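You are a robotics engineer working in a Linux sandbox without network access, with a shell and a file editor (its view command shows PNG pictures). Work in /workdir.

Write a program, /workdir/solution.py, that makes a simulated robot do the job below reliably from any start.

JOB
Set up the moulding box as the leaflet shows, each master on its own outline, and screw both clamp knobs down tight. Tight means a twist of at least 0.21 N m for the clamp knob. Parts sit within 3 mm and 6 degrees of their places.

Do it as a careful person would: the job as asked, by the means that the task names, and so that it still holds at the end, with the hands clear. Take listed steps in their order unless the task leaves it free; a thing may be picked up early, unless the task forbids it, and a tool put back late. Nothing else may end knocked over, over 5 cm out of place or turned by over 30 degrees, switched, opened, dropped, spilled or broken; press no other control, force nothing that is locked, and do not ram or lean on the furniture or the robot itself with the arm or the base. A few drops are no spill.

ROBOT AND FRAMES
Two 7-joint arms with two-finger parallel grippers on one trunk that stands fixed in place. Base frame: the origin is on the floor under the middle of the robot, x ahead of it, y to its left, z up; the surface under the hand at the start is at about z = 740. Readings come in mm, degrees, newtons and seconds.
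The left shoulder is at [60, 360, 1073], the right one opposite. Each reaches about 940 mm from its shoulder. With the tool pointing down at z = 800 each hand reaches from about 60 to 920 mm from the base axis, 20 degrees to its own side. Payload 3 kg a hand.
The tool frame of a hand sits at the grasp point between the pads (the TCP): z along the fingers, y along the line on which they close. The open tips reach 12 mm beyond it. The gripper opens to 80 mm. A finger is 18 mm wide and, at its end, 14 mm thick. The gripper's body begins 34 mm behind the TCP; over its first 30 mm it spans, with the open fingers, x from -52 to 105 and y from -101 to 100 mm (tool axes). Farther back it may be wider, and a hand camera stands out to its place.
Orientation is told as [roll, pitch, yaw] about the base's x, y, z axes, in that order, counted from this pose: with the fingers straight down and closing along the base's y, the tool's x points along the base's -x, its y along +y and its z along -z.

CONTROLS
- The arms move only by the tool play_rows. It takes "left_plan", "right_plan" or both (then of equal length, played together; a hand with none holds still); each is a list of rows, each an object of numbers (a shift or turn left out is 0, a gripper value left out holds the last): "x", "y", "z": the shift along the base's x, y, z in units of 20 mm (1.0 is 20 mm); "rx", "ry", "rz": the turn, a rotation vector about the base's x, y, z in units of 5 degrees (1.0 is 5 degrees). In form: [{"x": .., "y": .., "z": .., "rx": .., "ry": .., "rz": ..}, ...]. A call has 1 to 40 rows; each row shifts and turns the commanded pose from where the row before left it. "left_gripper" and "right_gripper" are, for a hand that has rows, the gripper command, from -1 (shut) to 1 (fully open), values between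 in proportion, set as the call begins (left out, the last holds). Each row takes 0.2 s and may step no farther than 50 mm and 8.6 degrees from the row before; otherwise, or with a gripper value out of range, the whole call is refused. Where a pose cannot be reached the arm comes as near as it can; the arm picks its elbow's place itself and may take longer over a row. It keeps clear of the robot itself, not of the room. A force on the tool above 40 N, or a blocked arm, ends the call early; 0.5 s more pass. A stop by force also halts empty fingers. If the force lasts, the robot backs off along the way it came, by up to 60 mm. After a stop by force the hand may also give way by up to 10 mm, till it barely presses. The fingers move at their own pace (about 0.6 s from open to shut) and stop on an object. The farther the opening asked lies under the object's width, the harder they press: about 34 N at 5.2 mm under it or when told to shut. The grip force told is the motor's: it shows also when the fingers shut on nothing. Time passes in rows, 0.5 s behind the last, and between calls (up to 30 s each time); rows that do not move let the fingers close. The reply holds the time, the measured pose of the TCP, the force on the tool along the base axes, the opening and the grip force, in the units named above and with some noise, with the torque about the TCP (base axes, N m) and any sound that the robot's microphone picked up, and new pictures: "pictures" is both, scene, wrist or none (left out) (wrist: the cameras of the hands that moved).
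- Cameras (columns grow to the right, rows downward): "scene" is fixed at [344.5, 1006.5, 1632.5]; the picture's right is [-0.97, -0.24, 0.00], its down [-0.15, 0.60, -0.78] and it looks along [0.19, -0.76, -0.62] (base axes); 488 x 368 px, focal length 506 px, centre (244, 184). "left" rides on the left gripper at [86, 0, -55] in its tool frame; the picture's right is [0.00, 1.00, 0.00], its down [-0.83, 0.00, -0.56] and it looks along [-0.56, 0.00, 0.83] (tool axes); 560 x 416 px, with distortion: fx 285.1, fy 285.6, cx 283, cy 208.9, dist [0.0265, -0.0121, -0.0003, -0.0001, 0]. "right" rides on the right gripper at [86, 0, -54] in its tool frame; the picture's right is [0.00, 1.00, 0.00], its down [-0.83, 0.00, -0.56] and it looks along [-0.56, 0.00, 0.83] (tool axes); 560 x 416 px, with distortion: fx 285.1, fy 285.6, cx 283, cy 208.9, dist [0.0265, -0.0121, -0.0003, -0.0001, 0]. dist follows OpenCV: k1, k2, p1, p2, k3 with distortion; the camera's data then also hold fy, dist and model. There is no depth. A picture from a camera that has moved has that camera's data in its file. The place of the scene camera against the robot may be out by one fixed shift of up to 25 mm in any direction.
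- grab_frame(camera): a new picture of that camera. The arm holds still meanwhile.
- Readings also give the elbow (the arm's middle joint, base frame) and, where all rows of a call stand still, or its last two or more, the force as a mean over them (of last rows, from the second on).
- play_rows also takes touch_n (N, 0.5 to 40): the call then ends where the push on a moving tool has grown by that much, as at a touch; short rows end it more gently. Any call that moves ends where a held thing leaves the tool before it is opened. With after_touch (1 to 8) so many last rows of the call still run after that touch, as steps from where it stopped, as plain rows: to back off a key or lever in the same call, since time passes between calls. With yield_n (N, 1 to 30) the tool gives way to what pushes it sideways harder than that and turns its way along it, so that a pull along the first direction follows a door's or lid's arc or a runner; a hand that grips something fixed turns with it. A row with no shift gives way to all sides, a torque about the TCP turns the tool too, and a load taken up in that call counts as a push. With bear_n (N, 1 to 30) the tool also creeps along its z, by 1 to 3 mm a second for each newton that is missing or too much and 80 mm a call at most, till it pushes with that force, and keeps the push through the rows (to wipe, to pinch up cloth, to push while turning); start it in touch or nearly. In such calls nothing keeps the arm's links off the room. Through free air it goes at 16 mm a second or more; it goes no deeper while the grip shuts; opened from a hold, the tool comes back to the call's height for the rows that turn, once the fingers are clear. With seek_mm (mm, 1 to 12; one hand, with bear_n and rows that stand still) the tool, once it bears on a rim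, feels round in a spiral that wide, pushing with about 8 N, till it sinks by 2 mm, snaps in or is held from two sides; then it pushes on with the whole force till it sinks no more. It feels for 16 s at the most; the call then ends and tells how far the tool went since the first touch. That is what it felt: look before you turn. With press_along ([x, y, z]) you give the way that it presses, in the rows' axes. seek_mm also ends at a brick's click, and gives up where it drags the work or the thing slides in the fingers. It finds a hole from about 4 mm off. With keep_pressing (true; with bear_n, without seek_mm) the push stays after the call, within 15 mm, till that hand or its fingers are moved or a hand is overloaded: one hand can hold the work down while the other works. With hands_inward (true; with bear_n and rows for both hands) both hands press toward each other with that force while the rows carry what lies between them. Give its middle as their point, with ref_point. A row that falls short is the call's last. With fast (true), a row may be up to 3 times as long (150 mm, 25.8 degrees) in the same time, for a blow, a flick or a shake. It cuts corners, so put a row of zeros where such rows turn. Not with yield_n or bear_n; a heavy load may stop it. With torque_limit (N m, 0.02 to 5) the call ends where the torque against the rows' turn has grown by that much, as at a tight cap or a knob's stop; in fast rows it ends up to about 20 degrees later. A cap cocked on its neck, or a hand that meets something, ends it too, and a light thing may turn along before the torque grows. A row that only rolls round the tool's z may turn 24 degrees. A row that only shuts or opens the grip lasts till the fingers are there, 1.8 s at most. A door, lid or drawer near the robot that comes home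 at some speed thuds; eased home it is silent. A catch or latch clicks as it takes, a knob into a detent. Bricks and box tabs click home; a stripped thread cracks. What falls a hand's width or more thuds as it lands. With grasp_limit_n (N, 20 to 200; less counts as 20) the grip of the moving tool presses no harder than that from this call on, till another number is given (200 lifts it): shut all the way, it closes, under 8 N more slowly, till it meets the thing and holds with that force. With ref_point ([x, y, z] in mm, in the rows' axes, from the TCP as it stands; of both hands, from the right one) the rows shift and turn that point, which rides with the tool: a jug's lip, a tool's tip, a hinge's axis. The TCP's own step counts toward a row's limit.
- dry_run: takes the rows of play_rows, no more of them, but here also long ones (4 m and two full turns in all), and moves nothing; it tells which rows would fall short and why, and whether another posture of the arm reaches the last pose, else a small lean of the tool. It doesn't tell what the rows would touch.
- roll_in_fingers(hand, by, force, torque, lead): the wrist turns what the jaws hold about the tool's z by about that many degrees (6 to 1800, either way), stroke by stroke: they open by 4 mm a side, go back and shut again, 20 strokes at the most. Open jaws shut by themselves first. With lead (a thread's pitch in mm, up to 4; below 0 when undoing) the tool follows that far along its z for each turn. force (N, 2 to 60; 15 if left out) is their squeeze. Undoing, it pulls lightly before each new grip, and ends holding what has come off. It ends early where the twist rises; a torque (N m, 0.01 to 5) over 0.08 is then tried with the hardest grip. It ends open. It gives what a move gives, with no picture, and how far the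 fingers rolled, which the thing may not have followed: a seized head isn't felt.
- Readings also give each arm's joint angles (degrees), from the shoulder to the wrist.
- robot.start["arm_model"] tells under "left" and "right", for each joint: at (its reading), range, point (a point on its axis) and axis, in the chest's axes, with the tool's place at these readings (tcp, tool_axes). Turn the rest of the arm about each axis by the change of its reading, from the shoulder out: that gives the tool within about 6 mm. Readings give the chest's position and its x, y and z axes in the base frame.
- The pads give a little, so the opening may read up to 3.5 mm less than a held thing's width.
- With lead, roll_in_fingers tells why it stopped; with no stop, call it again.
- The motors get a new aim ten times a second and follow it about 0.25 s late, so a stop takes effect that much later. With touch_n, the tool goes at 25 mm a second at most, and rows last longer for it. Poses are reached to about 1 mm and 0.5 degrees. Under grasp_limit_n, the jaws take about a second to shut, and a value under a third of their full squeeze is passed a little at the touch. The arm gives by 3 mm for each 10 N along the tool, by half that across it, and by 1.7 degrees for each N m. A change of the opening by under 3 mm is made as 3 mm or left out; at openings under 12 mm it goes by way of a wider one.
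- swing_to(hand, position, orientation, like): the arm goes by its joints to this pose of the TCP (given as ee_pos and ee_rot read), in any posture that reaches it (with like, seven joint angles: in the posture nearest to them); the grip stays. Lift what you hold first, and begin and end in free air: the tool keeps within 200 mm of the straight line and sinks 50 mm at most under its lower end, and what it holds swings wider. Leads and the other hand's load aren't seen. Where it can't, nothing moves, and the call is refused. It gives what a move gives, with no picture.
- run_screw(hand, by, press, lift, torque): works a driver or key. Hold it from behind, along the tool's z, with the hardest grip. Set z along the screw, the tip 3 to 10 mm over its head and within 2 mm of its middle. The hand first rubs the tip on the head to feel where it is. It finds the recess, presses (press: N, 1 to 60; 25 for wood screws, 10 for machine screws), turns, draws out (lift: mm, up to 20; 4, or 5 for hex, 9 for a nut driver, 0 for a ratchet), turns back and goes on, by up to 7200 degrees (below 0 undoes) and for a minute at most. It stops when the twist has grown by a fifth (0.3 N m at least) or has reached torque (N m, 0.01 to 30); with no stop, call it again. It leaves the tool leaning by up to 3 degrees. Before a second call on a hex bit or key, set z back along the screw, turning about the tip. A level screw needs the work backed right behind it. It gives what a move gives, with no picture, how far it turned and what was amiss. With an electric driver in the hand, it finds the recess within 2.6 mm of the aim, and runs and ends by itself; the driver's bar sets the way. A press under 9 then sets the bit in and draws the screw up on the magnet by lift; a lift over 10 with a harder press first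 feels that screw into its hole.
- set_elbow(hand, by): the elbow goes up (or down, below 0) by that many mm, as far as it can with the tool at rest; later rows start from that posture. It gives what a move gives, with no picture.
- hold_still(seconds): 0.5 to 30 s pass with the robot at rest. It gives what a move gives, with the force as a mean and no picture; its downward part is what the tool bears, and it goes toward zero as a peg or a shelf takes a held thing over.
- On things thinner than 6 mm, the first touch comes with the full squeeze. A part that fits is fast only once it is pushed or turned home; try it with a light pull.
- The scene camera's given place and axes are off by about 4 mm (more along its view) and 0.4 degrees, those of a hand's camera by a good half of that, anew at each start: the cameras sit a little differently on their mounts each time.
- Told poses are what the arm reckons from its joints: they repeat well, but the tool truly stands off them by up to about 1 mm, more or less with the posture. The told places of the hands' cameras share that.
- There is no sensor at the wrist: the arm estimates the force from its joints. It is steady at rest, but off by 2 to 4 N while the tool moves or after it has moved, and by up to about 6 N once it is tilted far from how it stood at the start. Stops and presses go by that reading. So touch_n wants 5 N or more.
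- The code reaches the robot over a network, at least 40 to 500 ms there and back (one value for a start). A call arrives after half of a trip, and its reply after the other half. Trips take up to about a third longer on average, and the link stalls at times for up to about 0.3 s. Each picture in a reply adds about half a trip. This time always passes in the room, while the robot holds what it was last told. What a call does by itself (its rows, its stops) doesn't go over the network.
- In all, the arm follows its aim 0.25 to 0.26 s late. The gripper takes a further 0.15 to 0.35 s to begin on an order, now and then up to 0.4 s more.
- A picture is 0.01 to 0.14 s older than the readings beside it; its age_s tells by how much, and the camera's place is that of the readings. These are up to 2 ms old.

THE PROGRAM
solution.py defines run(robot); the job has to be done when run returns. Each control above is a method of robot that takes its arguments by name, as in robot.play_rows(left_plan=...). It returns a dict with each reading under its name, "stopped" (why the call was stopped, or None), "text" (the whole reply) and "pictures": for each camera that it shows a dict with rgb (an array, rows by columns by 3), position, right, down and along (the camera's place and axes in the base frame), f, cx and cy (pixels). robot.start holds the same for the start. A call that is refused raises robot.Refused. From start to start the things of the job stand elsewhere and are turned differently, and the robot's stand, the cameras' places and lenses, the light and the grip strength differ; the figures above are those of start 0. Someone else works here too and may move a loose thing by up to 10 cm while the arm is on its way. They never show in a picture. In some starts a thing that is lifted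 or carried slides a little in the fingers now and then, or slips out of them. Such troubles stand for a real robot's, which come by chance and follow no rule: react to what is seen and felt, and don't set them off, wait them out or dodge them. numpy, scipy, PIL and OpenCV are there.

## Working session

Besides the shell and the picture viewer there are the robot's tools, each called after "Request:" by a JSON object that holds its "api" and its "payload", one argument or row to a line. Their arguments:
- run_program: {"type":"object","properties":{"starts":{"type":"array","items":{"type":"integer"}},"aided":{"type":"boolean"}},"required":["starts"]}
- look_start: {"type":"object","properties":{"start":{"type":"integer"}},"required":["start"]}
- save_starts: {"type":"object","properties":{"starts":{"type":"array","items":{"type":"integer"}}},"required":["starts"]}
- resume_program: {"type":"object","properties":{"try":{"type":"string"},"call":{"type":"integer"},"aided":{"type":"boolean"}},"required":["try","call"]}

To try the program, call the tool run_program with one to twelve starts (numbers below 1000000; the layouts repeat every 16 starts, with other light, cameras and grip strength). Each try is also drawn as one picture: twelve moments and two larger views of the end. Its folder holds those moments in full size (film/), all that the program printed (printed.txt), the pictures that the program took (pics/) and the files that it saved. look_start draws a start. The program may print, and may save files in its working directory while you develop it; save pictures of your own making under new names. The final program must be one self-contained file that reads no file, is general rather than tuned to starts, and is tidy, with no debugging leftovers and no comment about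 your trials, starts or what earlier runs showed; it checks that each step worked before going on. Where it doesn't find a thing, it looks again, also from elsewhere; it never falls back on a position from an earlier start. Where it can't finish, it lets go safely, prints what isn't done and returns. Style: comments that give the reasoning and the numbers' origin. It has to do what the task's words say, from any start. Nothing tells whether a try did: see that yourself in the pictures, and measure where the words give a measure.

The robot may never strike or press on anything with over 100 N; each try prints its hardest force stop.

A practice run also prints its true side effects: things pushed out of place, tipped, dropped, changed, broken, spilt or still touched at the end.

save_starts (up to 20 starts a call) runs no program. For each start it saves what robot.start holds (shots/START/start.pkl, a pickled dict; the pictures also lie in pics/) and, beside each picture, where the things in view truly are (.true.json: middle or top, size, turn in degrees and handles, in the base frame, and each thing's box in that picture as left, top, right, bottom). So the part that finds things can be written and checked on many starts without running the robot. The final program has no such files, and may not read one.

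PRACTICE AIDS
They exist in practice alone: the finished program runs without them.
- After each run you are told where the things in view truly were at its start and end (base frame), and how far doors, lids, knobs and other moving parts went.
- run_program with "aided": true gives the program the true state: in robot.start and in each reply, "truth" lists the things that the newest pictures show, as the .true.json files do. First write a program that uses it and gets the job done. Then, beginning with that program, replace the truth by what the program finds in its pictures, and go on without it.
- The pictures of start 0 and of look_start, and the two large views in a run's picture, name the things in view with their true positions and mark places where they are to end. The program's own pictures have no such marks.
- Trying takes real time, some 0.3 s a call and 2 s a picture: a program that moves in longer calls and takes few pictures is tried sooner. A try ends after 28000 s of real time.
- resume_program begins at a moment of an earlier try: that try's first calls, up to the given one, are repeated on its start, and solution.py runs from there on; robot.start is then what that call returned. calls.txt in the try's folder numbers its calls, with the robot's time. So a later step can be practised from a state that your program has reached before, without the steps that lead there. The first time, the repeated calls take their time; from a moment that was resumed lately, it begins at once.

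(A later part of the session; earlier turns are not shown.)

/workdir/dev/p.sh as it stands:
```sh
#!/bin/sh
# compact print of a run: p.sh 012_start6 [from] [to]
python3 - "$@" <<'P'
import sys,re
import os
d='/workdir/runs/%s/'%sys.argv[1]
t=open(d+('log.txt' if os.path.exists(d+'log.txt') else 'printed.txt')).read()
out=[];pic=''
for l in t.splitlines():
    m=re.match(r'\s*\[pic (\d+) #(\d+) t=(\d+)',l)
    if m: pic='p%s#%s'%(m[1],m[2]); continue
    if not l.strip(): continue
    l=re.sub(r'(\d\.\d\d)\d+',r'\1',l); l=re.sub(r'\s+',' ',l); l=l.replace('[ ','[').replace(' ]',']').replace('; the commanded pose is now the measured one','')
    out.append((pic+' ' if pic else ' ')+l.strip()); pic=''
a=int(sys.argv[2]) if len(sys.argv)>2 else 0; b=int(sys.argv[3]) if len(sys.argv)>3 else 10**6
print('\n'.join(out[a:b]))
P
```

Request:
{"api": "run_program", "payload": {
  "starts": [260,261,262,263,264,265,266,267,268,269,270,271],
  "aided": true
}}

```text
start 260: the program ran to its end; ended at 980 s after 283 calls; force stops 0; side effects: none; picture: runs/019_start260/film.png
truly, at the start (base frame, mm): moulding board middle [722.0, 141.0, 782.0], turned -86.0 degrees; frog master middle [627.0, -197.0, 749.0], turned 49.0 degrees; heart master middle [752.0, -157.0, 749.0], turned -128.0 degrees; butterfly master middle [793.0, -261.0, 749.0], turned 34.0 degrees; long wall middle [689.0, 432.0, 762.0], turned -91.0 degrees; end wall middle [541.0, 456.0, 762.0], turned -102.0 degrees; clamp strap middle [514.0, 84.0, 745.0], turned 145.0 degrees; long wall middle [798.0, 467.0, 762.0], turned -111.0 degrees; end wall middle [586.0, 435.0, 762.0], turned -95.0 degrees; clamp strap middle [576.0, 274.0, 745.0], turned 159.0 degrees; clamp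 knob middle [804.0, -92.0, 748.0], turned 8.0 degrees; clamp knob middle [541.0, -48.0, 748.0], turned 152.0 degrees
truly, at the end (base frame, mm): moulding board middle [722.0, 142.0, 782.0], turned -86.0 degrees; frog master middle [719.0, 195.0, 768.0], turned -86.0 degrees; heart master middle [719.0, 143.0, 768.0], turned -87.0 degrees; butterfly master middle [725.0, 88.0, 768.0], turned -86.0 degrees; long wall middle [683.0, 139.0, 776.0], turned -86.0 degrees; end wall middle [728.0, 54.0, 776.0], turned 4.0 degrees; clamp strap middle [730.0, 27.0, 803.0], turned -86.0 degrees; long wall middle [761.0, 145.0, 776.0], turned -86.0 degrees; end wall middle [716.0, 230.0, 776.0], turned 4.0 degrees; clamp strap middle [714.0, 258.0, 803.0], turned 95.0 degrees; clamp knob middle [730.0, 24.0, 816.0], turned 77.0 degrees; clamp knob middle [714.0, 260.0, 816.0], turned 133.0 degrees; chubby brush middle [508.0, -590.0, 746.0], turned -87.0 degrees; chubby brush middle [556.0, -590.0, 746.0], turned -92.0 degrees; case lid middle [698.0, -560.0, 770.0], turned -90.0 degrees; paint pack middle [588.0, 830.0, 748.0], turned -85.0 degrees
undone 0 troubles 0

start 261: the program ran to its end; ended at 912 s after 279 calls; force stops 0; side effects: none; picture: runs/019_start261/film.png
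truly, at the start (base frame, mm): moulding board middle [737.0, 46.0, 782.0], turned 88.0 degrees; frog master middle [566.0, -296.0, 749.0], turned 23.0 degrees; heart master middle [551.0, -210.0, 749.0], turned -34.0 degrees; butterfly master middle [848.0, -202.0, 749.0], turned 113.0 degrees; long wall middle [690.0, 428.0, 762.0], turned -78.0 degrees; end wall middle [556.0, 387.0, 762.0], turned -115.0 degrees; clamp strap middle [590.0, -124.0, 745.0], turned 46.0 degrees; long wall middle [799.0, 407.0, 762.0], turned -127.0 degrees; end wall middle [636.0, 350.0, 762.0], turned -89.0 degrees; clamp strap middle [578.0, -24.0, 745.0], turned 151.0 degrees; clamp knob middle [549.0, 75.0, 748.0], turned -165.0 degrees; clamp knob middle [650.0, -309.0, 748.0], turned -64.0 degrees; leaflet middle [1004.0, 39.0, 873.0], turned -90.0 degrees
truly, at the end (base frame, mm): moulding board middle [737.0, 46.0, 782.0], turned 88.0 degrees; frog master middle [733.0, -8.0, 768.0], turned 88.0 degrees; heart master middle [740.0, 46.0, 768.0], turned 87.0 degrees; butterfly master middle [740.0, 100.0, 768.0], turned 88.0 degrees; long wall middle [776.0, 44.0, 776.0], turned -92.0 degrees; end wall middle [734.0, -42.0, 776.0], turned 178.0 degrees; clamp strap middle [742.0, 161.0, 803.0], turned 88.0 degrees; long wall middle [698.0, 47.0, 776.0], turned 88.0 degrees; end wall middle [741.0, 134.0, 776.0], turned -3.0 degrees; clamp strap middle [732.0, -69.0, 803.0], turned -92.0 degrees; clamp knob middle [741.0, 164.0, 816.0], turned 63.0 degrees; clamp knob middle [733.0, -72.0, 816.0], turned 11.0 degrees; chubby brush middle [508.0, -640.0, 746.0], turned -87.0 degrees; chubby brush middle [556.0, -640.0, 746.0], turned -92.0 degrees; case lid middle [698.0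, -610.0, 770.0], turned -90.0 degrees
undone 0 troubles 0

start 262: the program ran to its end; ended at 882 s after 278 calls; force stops 0; side effects: none; picture: runs/019_start262/film.png
truly, at the start (base frame, mm): moulding board middle [688.0, 110.0, 782.0], turned -86.0 degrees; frog master middle [515.0, -279.0, 749.0], turned 169.0 degrees; heart master middle [468.0, -100.0, 749.0], turned 78.0 degrees; butterfly master middle [650.0, -123.0, 749.0], turned -66.0 degrees; long wall middle [645.0, 428.0, 762.0], turned -79.0 degrees; end wall middle [469.0, 357.0, 762.0], turned -73.0 degrees; clamp strap middle [561.0, -143.0, 745.0], turned 17.0 degrees; long wall middle [744.0, 450.0, 762.0], turned -89.0 degrees; end wall middle [587.0, 359.0, 762.0], turned -104.0 degrees; clamp strap middle [529.0, 41.0, 745.0], turned 144.0 degrees; clamp knob middle [726.0, -192.0, 748.0], turned 56.0 degrees; clamp knob middle [630.0, -251.0, 748.0], turned 168.0 degrees; case lid middle [648.0, -560.0, 770.0], turned -90.0 degrees; leaflet middle [893.0, 132.0, 873.0], turned -88.0 degrees; chubby brush middle [506.0, -590.0, 746.0], turned -92.0 degrees
truly, at the end (base frame, mm): moulding board middle [688.0, 109.0, 782.0], turned -86.0 degrees; frog master middle [685.0, 163.0, 768.0], turned -86.0 degrees; heart master middle [684.0, 109.0, 768.0], turned -86.0 degrees; butterfly master middle [690.0, 55.0, 768.0], turned -86.0 degrees; long wall middle [649.0, 106.0, 776.0], turned -86.0 degrees; end wall middle [694.0, 21.0, 776.0], turned 4.0 degrees; clamp strap middle [696.0, -7.0, 803.0], turned -86.0 degrees; long wall middle [727.0, 112.0, 776.0], turned -86.0 degrees; end wall middle [682.0, 196.0, 776.0], turned 4.0 degrees; clamp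 strap middle [680.0, 225.0, 803.0], turned 94.0 degrees; clamp knob middle [696.0, -9.0, 816.0], turned 77.0 degrees; clamp knob middle [679.0, 226.0, 816.0], turned 134.0 degrees; chubby brush middle [458.0, -590.0, 746.0], turned -87.0 degrees; chubby brush middle [506.0, -590.0, 746.0], turned -92.0 degrees; case lid middle [648.0, -560.0, 770.0], turned -90.0 degrees; paint pack middle [538.0, 830.0, 748.0], turned -85.0 degrees
undone 0 troubles 0

start 263: the program ran to its end; ended at 937 s after 294 calls; force stops 0; side effects: none; picture: runs/019_start263/film.png
truly, at the start (base frame, mm): moulding board middle [659.0, 49.0, 782.0], turned -93.0 degrees; frog master middle [511.0, -187.0, 749.0], turned 48.0 degrees; heart master middle [595.0, -202.0, 749.0], turned 104.0 degrees; butterfly master middle [717.0, -340.0, 749.0], turned 36.0 degrees; long wall middle [696.0, 365.0, 762.0], turned -95.0 degrees; end wall middle [519.0, 210.0, 762.0], turned -81.0 degrees; clamp strap middle [563.0, 440.0, 745.0], turned 30.0 degrees; long wall middle [792.0, 318.0, 762.0], turned -85.0 degrees; end wall middle [631.0, 322.0, 762.0], turned -95.0 degrees; clamp strap middle [723.0, -245.0, 745.0], turned 44.0 degrees; clamp knob middle [518.0, -328.0, 748.0], turned 94.0 degrees; clamp knob middle [778.0, -27.0, 748.0], turned 177.0 degrees
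truly, at the end (base frame, mm): moulding board middle [658.0, 49.0, 782.0], turned -93.0 degrees; frog master middle [662.0, 103.0, 768.0], turned -94.0 degrees; heart master middle [656.0, 50.0, 768.0], turned -93.0 degrees; butterfly master middle [653.0, -5.0, 768.0], turned -93.0 degrees; long wall middle [620.0, 51.0, 776.0], turned -93.0 degrees; end wall middle [663.0, 137.0, 776.0], turned -3.0 degrees; clamp strap middle [651.0, -66.0, 803.0], turned -93.0 degrees; long wall middle [697.0, 46.0, 776.0], turned -93.0 degrees; end wall middle [654.0, -39.0, 776.0], turned -3.0 degrees; clamp strap middle [665.0, 164.0, 803.0], turned 87.0 degrees; clamp knob middle [665.0, 167.0, 816.0], turned 64.0 degrees; clamp knob middle [651.0, -69.0, 816.0], turned 63.0 degrees; chubby brush middle [508.0, -690.0, 746.0], turned -87.0 degrees; chubby brush middle [556.0, -690.0, 746.0], turned -92.0 degrees; paint pack middle [588.0, 730.0, 748.0], turned -85.0 degrees; case lid middle [698.0, -660.0, 770.0], turned -90.0 degrees
truly, parts that move: pink kit box right front ear turns from 90 (shut) to 0 (open) degrees: -0 at the start, -0 to -0 on the way, -0 at the end
undone 0 troubles 1

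start 264: the program ran to its end; ended at 875 s after 274 calls; force stops 0; side effects: none; picture: runs/019_start264/film.png
truly, at the start (base frame, mm): moulding board middle [714.0, -28.0, 782.0], turned -94.0 degrees; frog master middle [561.0, -55.0, 749.0], turned 63.0 degrees; heart master middle [712.0, -360.0, 749.0], turned -80.0 degrees; butterfly master middle [742.0, -263.0, 749.0], turned -144.0 degrees; long wall middle [673.0, 303.0, 762.0], turned -101.0 degrees; end wall middle [499.0, 281.0, 762.0], turned -87.0 degrees; clamp strap middle [580.0, 107.0, 745.0], turned -87.0 degrees; long wall middle [792.0, 254.0, 762.0], turned -107.0 degrees; end wall middle [602.0, 313.0, 762.0], turned -94.0 degrees; clamp strap middle [556.0, 175.0, 745.0], turned -1.0 degrees; clamp knob middle [571.0, -264.0, 748.0], turned -12.0 degrees; clamp knob middle [629.0, -259.0, 748.0], turned -133.0 degrees; leaflet middle [981.0, -32.0, 873.0], turned -100.0 degrees
truly, at the end (base frame, mm): moulding board middle [705.0, -28.0, 782.0], turned -92.0 degrees; frog master middle [709.0, 25.0, 768.0], turned -91.0 degrees; heart master middle [703.0, -28.0, 768.0], turned -92.0 degrees; butterfly master middle [702.0, -83.0, 768.0], turned -93.0 degrees; long wall middle [667.0, -27.0, 776.0], turned -92.0 degrees; end wall middle [709.0, 59.0, 776.0], turned -3.0 degrees; clamp strap middle [701.0, -143.0, 803.0], turned -93.0 degrees; long wall middle [745.0, -30.0, 776.0], turned -92.0 degrees; end wall middle [702.0, -117.0, 776.0], turned -2.0 degrees; clamp strap middle [710.0, 87.0, 803.0], turned 88.0 degrees; clamp knob middle [701.0, -146.0, 816.0], turned 11.0 degrees; clamp knob middle [710.0, 90.0, 816.0], turned -174.0 degrees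; chubby brush middle [508.0, -740.0, 746.0], turned -87.0 degrees; chubby brush middle [556.0, -740.0, 746.0], turned -92.0 degrees; case lid middle [698.0, -710.0, 770.0], turned -90.0 degrees
undone 0 troubles 0

start 265: the program ran to its end; ended at 957 s after 291 calls; force stops 0; side effects: none; picture: runs/019_start265/film.png
truly, at the start (base frame, mm): moulding board middle [671.0, 199.0, 782.0], turned 86.0 degrees; frog master middle [547.0, -42.0, 749.0], turned -155.0 degrees; heart master middle [796.0, 150.0, 749.0], turned -99.0 degrees; butterfly master middle [842.0, -38.0, 749.0], turned 92.0 degrees; long wall middle [677.0, 493.0, 762.0], turned -82.0 degrees; end wall middle [546.0, 501.0, 762.0], turned -115.0 degrees; clamp strap middle [513.0, 599.0, 745.0], turned -144.0 degrees; long wall middle [796.0, 415.0, 762.0], turned -89.0 degrees; end wall middle [610.0, 522.0, 762.0], turned -103.0 degrees; clamp strap middle [525.0, 372.0, 745.0], turned -165.0 degrees; clamp knob middle [533.0, -217.0, 748.0], turned 100.0 degrees; clamp knob middle [656.0, -95.0, 748.0], turned -81.0 degrees; leaflet middle [994.0, 104.0, 873.0], turned -94.0 degrees
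truly, at the end (base frame, mm): moulding board middle [670.0, 199.0, 782.0], turned 86.0 degrees; frog master middle [665.0, 146.0, 768.0], turned 85.0 degrees; heart master middle [673.0, 199.0, 768.0], turned 86.0 degrees; butterfly master middle [675.0, 254.0, 768.0], turned 85.0 degrees; long wall middle [709.0, 197.0, 776.0], turned -94.0 degrees; end wall middle [664.0, 112.0, 776.0], turned 176.0 degrees; clamp strap middle [679.0, 315.0, 803.0], turned 86.0 degrees; long wall middle [631.0, 203.0, 776.0], turned -94.0 degrees; end wall middle [676.0, 288.0, 776.0], turned 176.0 degrees; clamp strap middle [662.0, 84.0, 803.0], turned -94.0 degrees; clamp knob middle [661.0, 82.0, 816.0], turned 127.0 degrees; clamp knob middle [678.0, 317.0, 816.0], turned -114.0 degrees; chubby brush middle [508.0, -540.0, 746.0], turned -87.0 degrees; chubby brush middle [556.0, -540.0, 746.0], turned -92.0 degrees; case lid middle [698.0, -510.0, 770.0], turned -90.0 degrees; paint pack middle [588.0, 880.0, 748.0], turned -85.0 degrees
undone 0 troubles 0

start 266: the program ran to its end; ended at 1119 s after 371 calls; force stops 0; side effects: none; picture: runs/019_start266/film.png
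truly, at the start (base frame, mm): moulding board middle [792.0, -112.0, 782.0], turned 93.0 degrees; frog master middle [658.0, -323.0, 749.0], turned 10.0 degrees; heart master middle [534.0, -429.0, 749.0], turned -20.0 degrees; butterfly master middle [923.0, -336.0, 749.0], turned 144.0 degrees; long wall middle [709.0, 291.0, 762.0], turned -89.0 degrees; end wall middle [542.0, 181.0, 762.0], turned -93.0 degrees; clamp strap middle [562.0, -166.0, 745.0], turned 20.0 degrees; long wall middle [756.0, 235.0, 762.0], turned -94.0 degrees; end wall middle [633.0, 245.0, 762.0], turned -110.0 degrees; clamp strap middle [628.0, 1.0, 745.0], turned -177.0 degrees; clamp knob middle [633.0, -409.0, 748.0], turned -107.0 degrees; clamp knob middle [676.0, -241.0, 748.0], turned -175.0 degrees
truly, at the end (base frame, mm): moulding board middle [789.0, -111.0, 782.0], turned 93.0 degrees; frog master middle [790.0, -165.0, 768.0], turned 93.0 degrees; heart master middle [791.0, -111.0, 768.0], turned 93.0 degrees; butterfly master middle [787.0, -56.0, 768.0], turned 92.0 degrees; long wall middle [750.0, -113.0, 776.0], turned -87.0 degrees; end wall middle [794.0, -199.0, 776.0], turned -177.0 degrees; clamp strap middle [795.0, -226.0, 803.0], turned -87.0 degrees; long wall middle [828.0, -109.0, 776.0], turned -87.0 degrees; end wall middle [784.0, -23.0, 776.0], turned 3.0 degrees; clamp strap middle [784.0, 5.0, 803.0], turned 93.0 degrees; clamp knob middle [795.0, -229.0, 816.0], turned -47.0 degrees; clamp knob middle [783.0, 7.0, 816.0], turned -166.0 degrees; chubby brush middle [558.0, -740.0, 746.0], turned -87.0 degrees; chubby brush middle [606.0, -740.0, 746.0], turned -92.0 degrees
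truly, parts that move: pink kit box right front ear turns from 90 (shut) to 0 (open) degrees: -0 at the start, -0 to -0 on the way, -0 at the end
undone 0 troubles 2

start 267: the program ran to its end; ended at 910 s after 299 calls; force stops 0; side effects: none; picture: runs/019_start267/film.png
truly, at the start (base frame, mm): moulding board middle [764.0, 177.0, 782.0], turned -90.0 degrees; frog master middle [754.0, -150.0, 749.0], turned 81.0 degrees; heart master middle [638.0, 222.0, 749.0], turned 82.0 degrees; butterfly master middle [687.0, -205.0, 749.0], turned -47.0 degrees; long wall middle [750.0, 487.0, 762.0], turned -101.0 degrees; end wall middle [616.0, 462.0, 762.0], turned -88.0 degrees; clamp strap middle [643.0, 357.0, 745.0], turned 92.0 degrees; long wall middle [844.0, 519.0, 762.0], turned -71.0 degrees; end wall middle [557.0, 462.0, 762.0], turned -78.0 degrees; clamp strap middle [745.0, -41.0, 745.0], turned 103.0 degrees; clamp knob middle [617.0, -155.0, 748.0], turned -176.0 degrees; clamp knob middle [812.0, -85.0, 748.0], turned 123.0 degrees
truly, at the end (base frame, mm): moulding board middle [762.0, 177.0, 782.0], turned -90.0 degrees; frog master middle [764.0, 231.0, 768.0], turned -91.0 degrees; heart master middle [759.0, 178.0, 768.0], turned -89.0 degrees; butterfly master middle [760.0, 123.0, 768.0], turned -91.0 degrees; long wall middle [723.0, 177.0, 776.0], turned -90.0 degrees; end wall middle [761.0, 90.0, 776.0], turned 0.0 degrees; clamp strap middle [762.0, 62.0, 803.0], turned -91.0 degrees; long wall middle [801.0, 177.0, 776.0], turned -90.0 degrees; end wall middle [763.0, 265.0, 776.0], turned 0.0 degrees; clamp strap middle [763.0, 292.0, 803.0], turned 90.0 degrees; clamp knob middle [763.0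, 295.0, 816.0], turned -170.0 degrees; clamp knob middle [762.0, 59.0, 816.0], turned 68.0 degrees; chubby brush middle [558.0, -540.0, 746.0], turned -87.0 degrees; chubby brush middle [606.0, -540.0, 746.0], turned -92.0 degrees
undone 0 troubles 0

start 268: the program ran to its end; ended at 896 s after 291 calls; force stops 0; side effects: none; picture: runs/019_start268/film.png
truly, at the start (base frame, mm): moulding board middle [664.0, 85.0, 782.0], turned -102.0 degrees; frog master middle [522.0, -239.0, 749.0], turned 57.0 degrees; heart master middle [504.0, 19.0, 749.0], turned 29.0 degrees; butterfly master middle [479.0, 175.0, 749.0], turned -157.0 degrees; long wall middle [626.0, 372.0, 762.0], turned -112.0 degrees; end wall middle [447.0, 389.0, 762.0], turned -97.0 degrees; clamp strap middle [475.0, 258.0, 745.0], turned 160.0 degrees; long wall middle [773.0, 386.0, 762.0], turned -116.0 degrees; end wall middle [525.0, 403.0, 762.0], turned -120.0 degrees; clamp strap middle [448.0, -134.0, 745.0], turned -103.0 degrees; clamp knob middle [818.0, -147.0, 748.0], turned 154.0 degrees; clamp knob middle [658.0, -204.0, 748.0], turned 104.0 degrees
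truly, at the end (base frame, mm): moulding board middle [659.0, 85.0, 782.0], turned -101.0 degrees; frog master middle [670.0, 138.0, 768.0], turned -102.0 degrees; heart master middle [657.0, 87.0, 768.0], turned -100.0 degrees; butterfly master middle [648.0, 32.0, 768.0], turned -101.0 degrees; long wall middle [621.0, 92.0, 776.0], turned -101.0 degrees; end wall middle [643.0, -2.0, 776.0], turned -11.0 degrees; clamp strap middle [680.0, 199.0, 803.0], turned 79.0 degrees; long wall middle [698.0, 78.0, 776.0], turned -101.0 degrees; end wall middle [675.0, 172.0, 776.0], turned 169.0 degrees; clamp strap middle [638.0, -28.0, 803.0], turned -100.0 degrees; clamp knob middle [681.0, 201.0, 816.0], turned -179.0 degrees; clamp knob middle [637.0, -31.0, 816.0], turned 178.0 degrees; chubby brush middle [458.0, -590.0, 746.0], turned -87.0 degrees; chubby brush middle [506.0, -590.0, 746.0], turned -92.0 degrees; case lid middle [648.0, -560.0, 770.0], turned -90.0 degrees; paint pack middle [538.0, 830.0, 748.0], turned -85.0 degrees
undone 0 troubles 0

start 269: the program ran to its end; ended at 1260 s after 456 calls; force stops 0; side effects: none; picture: runs/019_start269/film.png
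truly, at the start (base frame, mm): moulding board middle [593.0, 49.0, 782.0], turned -91.0 degrees; frog master middle [724.0, -161.0, 749.0], turned 85.0 degrees; heart master middle [416.0, 1.0, 749.0], turned 131.0 degrees; butterfly master middle [482.0, 23.0, 749.0], turned -74.0 degrees; long wall middle [720.0, 278.0, 762.0], turned -81.0 degrees; end wall middle [447.0, 340.0, 762.0], turned -91.0 degrees; clamp strap middle [452.0, 203.0, 745.0], turned -91.0 degrees; long wall middle [579.0, 364.0, 762.0], turned -78.0 degrees; end wall middle [500.0, 313.0, 762.0], turned -93.0 degrees; clamp strap middle [614.0, -203.0, 745.0], turned 65.0 degrees; clamp knob middle [441.0, -128.0, 748.0], turned 157.0 degrees; clamp knob middle [546.0, -307.0, 748.0], turned -100.0 degrees
truly, at the end (base frame, mm): moulding board middle [590.0, 49.0, 782.0], turned -91.0 degrees; frog master middle [591.0, 103.0, 768.0], turned -90.0 degrees; heart master middle [587.0, 50.0, 768.0], turned -91.0 degrees; butterfly master middle [588.0, -6.0, 768.0], turned -91.0 degrees; long wall middle [629.0, 48.0, 776.0], turned -90.0 degrees; end wall middle [589.0, -40.0, 776.0], turned 180.0 degrees; clamp strap middle [589.0, -67.0, 803.0], turned -90.0 degrees; long wall middle [551.0, 49.0, 776.0], turned -90.0 degrees; end wall middle [591.0, 137.0, 776.0], turned -1.0 degrees; clamp strap middle [590.0, 165.0, 803.0], turned 90.0 degrees; clamp knob middle [591.0, 167.0, 816.0], turned 125.0 degrees; clamp knob middle [589.0, -69.0, 816.0], turned -55.0 degrees; chubby brush middle [408.0, -690.0, 746.0], turned -87.0 degrees; chubby brush middle [456.0, -690.0, 746.0], turned -92.0 degrees; case lid middle [598.0, -660.0, 770.0], turned -90.0 degrees; pink kit box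 right side middle [546.0, 871.0, 741.0], turned to 0.0 degrees (shut 90.0, open 0.0)
truly, parts that move: pink kit box right side turns from 90 (shut) to 0 (open) degrees: 0 at the start, 0 to 0 on the way, 0 at the end
undone 0 troubles 5

start 270: the program ran to its end; ended at 922 s after 392 calls; force stops 1, the hardest at 40 N; side effects: none; picture: runs/019_start270/film.png
truly, at the start (base frame, mm): moulding board middle [606.0, 114.0, 782.0], turned -89.0 degrees; frog master middle [413.0, -130.0, 749.0], turned 37.0 degrees; heart master middle [676.0, -264.0, 749.0], turned 15.0 degrees; butterfly master middle [793.0, -178.0, 749.0], turned -103.0 degrees; long wall middle [622.0, 409.0, 762.0], turned -89.0 degrees; end wall middle [522.0, 407.0, 762.0], turned -83.0 degrees; clamp strap middle [789.0, 75.0, 745.0], turned -100.0 degrees; long wall middle [756.0, 402.0, 762.0], turned -83.0 degrees; end wall middle [575.0, 404.0, 762.0], turned -82.0 degrees; clamp strap middle [459.0, 328.0, 745.0], turned 176.0 degrees; clamp knob middle [572.0, -121.0, 748.0], turned -173.0 degrees; clamp knob middle [525.0, -261.0, 748.0], turned 46.0 degrees
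truly, at the end (base frame, mm): moulding board middle [606.0, 114.0, 782.0], turned -89.0 degrees; frog master middle [607.0, 168.0, 768.0], turned -89.0 degrees; heart master middle [603.0, 115.0, 768.0], turned -89.0 degrees; butterfly master middle [731.0, -40.0, 759.0], turned -121.0 degrees; long wall middle [622.0, 409.0, 762.0], turned -89.0 degrees; end wall middle [522.0, 407.0, 762.0], turned -83.0 degrees; clamp strap middle [789.0, 75.0, 745.0], turned -100.0 degrees; long wall middle [756.0, 402.0, 762.0], turned -83.0 degrees; end wall middle [575.0, 404.0, 762.0], turned -82.0 degrees; clamp strap middle [459.0, 328.0, 745.0], turned 176.0 degrees; clamp knob middle [572.0, -121.0, 748.0], turned -173.0 degrees; clamp knob middle [525.0, -261.0, 748.0], turned 46.0 degrees; chubby brush middle [458.0, -590.0, 746.0], turned -87.0 degrees; chubby brush middle [506.0, -590.0, 746.0], turned -92.0 degrees; case lid middle [648.0, -560.0, 770.0], turned -90.0 degrees; paint pack middle [538.0, 830.0, 748.0], turned -85.0 degrees
undone 9 troubles 9

start 271: the program ran to its end; ended at 875 s after 292 calls; force stops 0; side effects: none; picture: runs/019_start271/film.png
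truly, at the start (base frame, mm): moulding board middle [656.0, 121.0, 782.0], turned -8.0 degrees; frog master middle [638.0, -170.0, 749.0], turned -86.0 degrees; heart master middle [902.0, -231.0, 749.0], turned -79.0 degrees; butterfly master middle [800.0, -36.0, 749.0], turned 44.0 degrees; long wall middle [657.0, 412.0, 762.0], turned -100.0 degrees; end wall middle [547.0, 289.0, 762.0], turned -81.0 degrees; clamp strap middle [479.0, 317.0, 745.0], turned -54.0 degrees; long wall middle [725.0, 419.0, 762.0], turned -99.0 degrees; end wall middle [600.0, 315.0, 762.0], turned -99.0 degrees; clamp strap middle [746.0, -223.0, 745.0], turned -69.0 degrees; clamp knob middle [651.0, -102.0, 748.0], turned 85.0 degrees; clamp knob middle [708.0, -14.0, 748.0], turned -105.0 degrees
truly, at the end (base frame, mm): moulding board middle [653.0, 122.0, 782.0], turned -8.0 degrees; frog master middle [600.0, 130.0, 768.0], turned -9.0 degrees; heart master middle [652.0, 119.0, 768.0], turned -9.0 degrees; butterfly master middle [707.0, 113.0, 768.0], turned -9.0 degrees; long wall middle [648.0, 83.0, 776.0], turned -8.0 degrees; end wall middle [740.0, 110.0, 776.0], turned -97.0 degrees; clamp strap middle [768.0, 107.0, 803.0], turned -7.0 degrees; long wall middle [658.0, 160.0, 776.0], turned -8.0 degrees; end wall middle [566.0, 133.0, 776.0], turned -98.0 degrees; clamp strap middle [538.0, 138.0, 803.0], turned 173.0 degrees; clamp knob middle [770.0, 106.0, 816.0], turned 149.0 degrees; clamp knob middle [536.0, 138.0, 816.0], turned -29.0 degrees; chubby brush middle [508.0, -640.0, 746.0], turned -87.0 degrees; chubby brush middle [556.0, -640.0, 746.0], turned -92.0 degrees; paint pack middle [588.0, 780.0, 748.0], turned -85.0 degrees; case lid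 middle [698.0, -610.0, 770.0], turned -90.0 degrees
undone 0 troubles 0
```

```bash
cd /workdir && ls runs | tail -15 && wc -l src/*
```

```text
017_start258
017_start259
018_start257
019_start260
019_start261
019_start262
019_start263
019_start264
019_start265
019_start266
019_start267
019_start268
019_start269
019_start270
019_start271
   167 src/a_geometry.py
   156 src/b_kit.py
   510 src/c_vision.py
   191 src/d_arm.py
   340 src/e_planning.py
   321 src/f_scene.py
   348 src/g_job.py
     2 src/z_main.py
  2035 total
```

```bash
cd /workdir && dev/p.sh 019_start270 | cut -c1-260 | head -220
```

```text
p3#10 find board [606.8 114.4 740.] -89.6 [0.83 0.68 4193.36]
p6#19 calibrate right [-1.28 -0.57 0.12 2.92 -0.41 -3.51 0.14 -0.05 0.22] [0.93 0.75 10277.44]
 calibrate right [-1.36 -0.46 0.11 2.96 -0.14 -3.58 0.18 -0.07 0.22] [0.82 0.64 10319.85]
p9#29 calibrate left [0.49 0.09 0.16 -0.85 -1.06 -1.16 0.12 0.08 -0.24] [0.96 0.78 11460.05]
 calibrate left [0.42 0.18 0.21 -0.96 -0.77 -1.31 0.18 0.1 -0.27] [0.84 0.66 11414.26]
 found 0.75 end wall [574.7 404.3 762.] 97.8 [0.97 0.96 783.3]
 found 0.75 long wall [755.9 402.3 762.] 97.6 [0.96 0.96 716.93]
 found 0.75 clamp strap [789.2 75.1 745.] -100.0 [0.95 0.95 880.59]
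 found 0.75 clamp knob [571.7 -120.8 748.5] 7.9 [0.94 0.93 457.47]
 found 0.75 end wall [521.8 406.6 762.] 96.9 [0.94 0.93 413.48]
 found 0.75 long wall [621.8 409.3 762.] 90.7 [0.93 0.91 1215.95]
 found 0.75 heart master [675.4 -265.2 749.3] 15.5 [0.9 0.89 312.28]
 found 0.75 clamp strap [459.1 327.5 745.] 176.6 [0.89 0.88 198.52]
 found 0.75 clamp knob [523.8 -262. 748.5] -11.9 [0.88 0.83 166.43]
 found 0.75 butterfly master [791.5 -179.1 749.2] -103.3 [0.81 0.8 192.89]
 found 0.75 frog master [412.3 -130.9 748.8] 35.2 [0.79 0.79 180.55]
p10#34 take butterfly master right cost 7.2 lean 0 [0.5 1. 0.] [0. -0. 0.] [0.77 0.76 374.38]
 width 28.6 for 28.8 23.8 [1.6 1. 1.2]
 Trouble: the butterfly master slipped out of the fingers.
p13#46 guess butterfly master [739. -22. 758.] tilt 91 [0.81 0.78 471.82]
 guess butterfly master [746. -15. 749.] tilt 0 [0.39 0.33 584.22]
p16#53 [738.4 -21.8 759.3] tilt 90 [0.9 0.88 682.45] 0.44
 [738.4 -21.8 759.3] tilt 90 [0.89 0.88 678.58] 0.88
 [738.4 -21.8 759.3] tilt 90 [0.9 0.88 692.76] 0.88
 examined butterfly master [738.4 -21.8 759.3] tilt 90 -122 [0.9 0.88 692.76] support 0.0
p17#56 take heart master right cost 7.8 lean 0 [-0.2 0.6 0.] [0. 0. -0.] [0.86 0.86 380.71]
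 width 37.8 for 38.5 24.0 [0.2 0.2 1.3]
p18#63 firm [1. -0. 0.] [-0. 0.2 1.] [0.9 0.9 277.49] 37.8
 slid [1.3 0. -0.2] [-0.1 0.7 1.2] [0.9 0.9 283.76] 37.8
 board [-0.71 0.07 0.53] [-0. -0. -0.12] [0.83 0.69 2966.3]
p19#65 firm [1.1 -0.1 -0.] [-0.1 0.2 0.5] [0.9 0.9 279.11] 37.8
 slid [1.3 -0.1 -0.2] [-0.3 0.7 0.6] [0.91 0.91 280.3] 37.8
 board [-0.05 0.59 -0.28] [0. -0. -0.13] [0.78 0.61 3167.14]
 stopped [0.26 -0.26 -0.02] high 0.2
p20#71 board [0.04 -0.12 0.36] [-0. -0. 0.07] [0.81 0.65 3488.42]
 placed heart master [-0.31 0.34 0.15] [-0.2 -0.5 -0.1] [0.93 0.93 378.55]
p21#76 take frog master left cost 8.2 lean 0 [1.4 -0.2 -0.] [0. 0. 2.4] [0.87 0.85 334.12]
 width 37.9 for 38.5 23.8 [-0.2 -0.6 0.5]
p22#82 firm [-0.1 -0.5 -1.] [0.1 -0.3 1.5] [0.72 0.72 260.29] 37.9
 slid [0.6 -0.5 -1.7] [0.3 0.5 1.9] [0.76 0.75 261.44] 37.9
 board [0.55 -0.55 -0.94] [0. 0. 0.19] [0.92 0.76 2674.27]
p23#85 firm [-0. -0.5 -1.2] [0.1 -0.2 1.7] [0.75 0.69 258.95] 37.9
 slid [0.5 -0.5 -1.7] [0.3 0.4 2.1] [0.75 0.69 262.83] 37.9
 board [-0.03 -0.03 0.33] [-0. -0. 0.07] [0.84 0.67 2525.35]
 stopped [0.15 0.28 0.99] high -0.2
p24#91 board [-0.03 0.23 -0.03] [0. 0. -0.] [0.86 0.7 2955.98]
 placed frog master [0.93 0. 0.4] [0.9 -0.5 0.6] [0.86 0.84 346.68]
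 detour butterfly master 24.3 direct inf
p25#95 take butterfly master left cost 24.3 lean 15 [0.2 -0.1 0.2] [0.1 -0. -0.5] [0.9 0.85 393.05]
 width 28.3 for 33.6 24.1 [0.2 0.3 1.1]
 Trouble: the fingers did not close on the butterfly master as they should.
p28#110 guess butterfly master [737. -25. 759.] tilt 91 [0.85 0.84 462.62]
p31#118 [737.1 -24.2 758.9] tilt 90 [0.88 0.86 674.51] 0.43
 [737.1 -24.3 759.3] tilt 90 [0.87 0.85 688.18] 0.85
 [737.1 -24.2 759.3] tilt 90 [0.87 0.85 682.35] 0.85
 examined butterfly master [737.1 -24.2 759.3] tilt 90 -123 [0.87 0.85 682.35] support 0.0
p34#127 placed heart master [-0.46 0.51 0.24] [-0.3 -0.1 0.2] [0.9 0.9 628.45]
 placed frog master [0.46 0.36 -0.43] [-0.7 0.1 0.7] [0.95 0.95 601.18]
 detour butterfly master 23.7 direct inf
p35#131 take butterfly master right cost 23.7 lean 15 [0. 0.1 0.2] [-0.3 0.1 -0.7] [0.89 0.82 387.54]
 width 35.0 for 33.7 0.0 [0.4 -0.5 -1.1]
p36#137 firm [1.3 -0.2 -0.2] [-0. -0. 0.3] [0.13 0. 401.3] 35.0
 slid [0.1 -0.1 -0.1] [-0. -0.3 0.2] [0.12 0. 395.89] 35.0
 set down butterfly master [702. -172.2 752.4] low -2.9 tilt 20
p39#149 [732.7 -157.8 761.3] tilt 90 [0.1 0. 732.35] 0.0
 [701.6 -172.1 754.5] tilt 16 [0.12 0. 880.35] 0.0
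 [702. -171. 749.3] tilt 0 [0.11 0. 898.47] 0.0
 examined butterfly master [732.6 -157.6 763.3] tilt 112 -150 [0.11 0. 690.74] support 1.7
 Trouble: the butterfly master did not stay where it was set down.
p42#157 guess butterfly master [739. -25. 758.] tilt 91 [0.83 0.79 287.44]
p45#164 [738.1 -25.6 759.3] tilt 91 [0.89 0.87 679.96] 0.43
 [738.1 -25.5 759.4] tilt 90 [0.88 0.86 683.71] 0.86
 [738.1 -25.5 759.3] tilt 90 [0.88 0.86 681.83] 0.86
 examined butterfly master [738.1 -25.5 759.3] tilt 90 -124 [0.88 0.86 681.83] support 0.0
p48#174 placed heart master [-0.51 0.48 0.27] [-0. 0. 0.3] [0.9 0.89 627.47]
 placed frog master [0.47 0.3 -0.49] [-0.5 0.2 1.1] [0.94 0.94 600.12]
 detour butterfly master 23.7 direct inf
p49#179 take butterfly master right cost 23.7 lean 15 [-0.2 -0.1 0.4] [-0.1 -0. -0.9] [0.89 0.82 405.03]
 width 28.4 for 33.7 24.2 [0.9 -0.1 0.]
 Trouble: the fingers did not close on the butterfly master as they should.
p52#193 guess butterfly master [737. -29. 758.] tilt 91 [0.82 0.81 465.57]
p55#201 [736.5 -28.6 759.5] tilt 91 [0.88 0.86 707.86] 0.43
 [736.5 -28.6 759.4] tilt 90 [0.87 0.85 708.15] 0.85
 [736.5 -28.6 759.3] tilt 90 [0.87 0.85 691.02] 0.85
 examined butterfly master [736.5 -28.6 759.3] tilt 90 -124 [0.87 0.85 691.02] support 0.0
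p58#211 placed heart master [-0.5 0.47 0.27] [-0.3 0.2 0.3] [0.9 0.9 628.41]
 placed frog master [0.52 0.23 -0.52] [-0.7 0.2 0.9] [0.94 0.94 597.45]
 detour butterfly master 23.9 direct inf
p59#217 take butterfly master right cost 23.9 lean 30 [0.2 -0. 0.1] [0.5 -0.1 0.5] [0.74 0.73 262.42]
 width 29.6 for 33.6 23.8 [-0.1 -0.5 -0.6]
 Trouble: the fingers did not close on the butterfly master as they should.
p62#229 guess butterfly master [735. -32. 758.] tilt 92 [0.81 0.8 474.65]
p65#237 [734.3 -31.9 759.4] tilt 90 [0.86 0.85 691.71] 0.42
 [734.3 -32. 759.6] tilt 90 [0.82 0.81 725.56] 0.81
 [734.4 -31.9 759.3] tilt 90 [0.86 0.85 693.73] 0.85
 examined butterfly master [734.4 -31.9 759.3] tilt 90 -123 [0.86 0.85 693.73] support 0.0
p68#247 placed heart master [-0.54 0.49 0.61] [-0.3 0.1 0.1] [0.9 0.9 624.02]
 placed frog master [0.38 0.21 -0.2] [-0.7 0.3 1.] [0.94 0.94 596.98]
 detour butterfly master 25.7 direct inf
p69#250 take butterfly master left cost 25.7 lean 5 [0.7 0. 0.] [0.1 -0.2 0.5] [0.9 0.87 359.31]
 width 28.4 for 33.6 23.9 [0.1 -0.2 0.9]
 Trouble: the fingers did not close on the butterfly master as they should.
p72#264 guess butterfly master [733. -35. 759.] tilt 91 [0.88 0.87 459.9]
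p75#273 [733.2 -34.7 759.4] tilt 91 [0.88 0.88 674.17] 0.44
 [733.2 -34.6 759.3] tilt 90 [0.88 0.87 669.1] 0.87
 [733.2 -34.6 759.3] tilt 90 [0.88 0.87 678.82] 0.87
 examined butterfly master [733.2 -34.6 759.3] tilt 90 -122 [0.88 0.87 678.82] support 0.0
p78#283 placed heart master [-0.6 0.51 0.51] [-0.2 0.1 0.4] [0.9 0.89 619.06]
 placed frog master [0.38 0.23 -0.22] [-0.7 0. 0.9] [0.94 0.93 594.57]
 detour butterfly master 24.5 direct inf
p79#288 take butterfly master right cost 24.5 lean 5 [-0.2 0.3 0.2] [-0.3 -0.2 0.3] [0.91 0.88 357.36]
 width 28.1 for 33.7 24.7 [0.6 0.4 2.]
 Trouble: the fingers did not close on the butterfly master as they should.
p82#300 guess butterfly master [732. -37. 758.] tilt 91 [0.82 0.81 472.4]
p85#308 [731.8 -37.1 759.2] tilt 91 [0.87 0.86 667.41] 0.43
 [731.7 -37.2 759.5] tilt 90 [0.85 0.85 713.65] 0.85
 [731.9 -37.1 759.3] tilt 90 [0.87 0.86 693.22] 0.86
 examined butterfly master [731.9 -37.1 759.3] tilt 90 -122 [0.87 0.86 693.22] support 0.0
p88#317 placed heart master [-0.56 0.5 0.56] [0.2 0.2 0.3] [0.91 0.9 621.15]
 placed frog master [0.4 0.21 -0.2] [-0.6 0.4 1.2] [0.94 0.94 601.75]
 detour butterfly master 27.2 direct inf
p89#321 take butterfly master left cost 27.2 lean 25 [0. 0.2 0.5] [0.1 -0.5 0.4] [0.91 0.85 416.69]
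 width 29.5 for 33.6 23.5 [-0.1 -0.2 -0.1]
 Trouble: the fingers did not close on the butterfly master as they should.
p92#337 guess butterfly master [732. -38. 759.] tilt 91 [0.82 0.81 470.07]
 guess butterfly master [742. -38. 749.] tilt 0 [0.37 0.28 591.17]
p95#345 [732. -37.5 759.3] tilt 90 [0.89 0.89 688.54] 0.89
 [732. -37.5 759.1] tilt 91 [0.9 0.89 680.99] 0.89
 [732. -37.5 759.1] tilt 91 [0.9 0.89 684.01] 0.89
 examined butterfly master [732. -37.5 759.1] tilt 91 -125 [0.9 0.89 684.01] support 0.2
p98#355 placed heart master [-0.51 0.47 0.45] [-0.2 0.1 0.2] [0.9 0.9 618.74]
 placed frog master [0.41 0.3 -0.34] [-0.5 0.2 1.] [0.95 0.95 595.54]
 detour butterfly master 25.6 direct inf
p99#359 take butterfly master right cost 25.6 lean 40 [0.4 0.3 -0.] [0.5 0.2 -0.1] [0.82 0.81 235.09]
 width 28.3 for 33.6 24.2 [-0. 1.3 2.4]
 Trouble: the fingers did not close on the butterfly master as they should.
p102#371 guess butterfly master [730. -40. 758.] tilt 91 [0.86 0.85 463.05]
p105#379 [730.2 -40.2 759.3] tilt 91 [0.87 0.87 674.31] 0.43
 [730.2 -40.2 759.3] tilt 90 [0.86 0.85 696.16] 0.85
 [730.2 -40.2 759.3] tilt 90 [0.87 0.86 689.12] 0.86
 examined butterfly master [730.2 -40.2 759.3] tilt 90 -122 [0.87 0.86 689.12] support 0.0
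p108#389 placed heart master [-0.43 0.43 0.51] [-0.5 0.6 0.3] [0.9 0.9 625.88]
 placed frog master [0.46 0.24 -0.23] [-0.2 0.3 0.9] [0.94 0.94 600.71]
 Not done: one butterfly master is not in place.
 Not done: one long wall is not in place.
 Not done: one long wall is not in place.
 Not done: one end wall is not in place.
 Not done: one end wall is not in place.
 Not done: one clamp strap is not in place.
 Not done: one clamp strap is not in place.
 Not done: one clamp knob is not in place.
 Not done: one clamp knob is not in place.
 real 828 cpu 107
```

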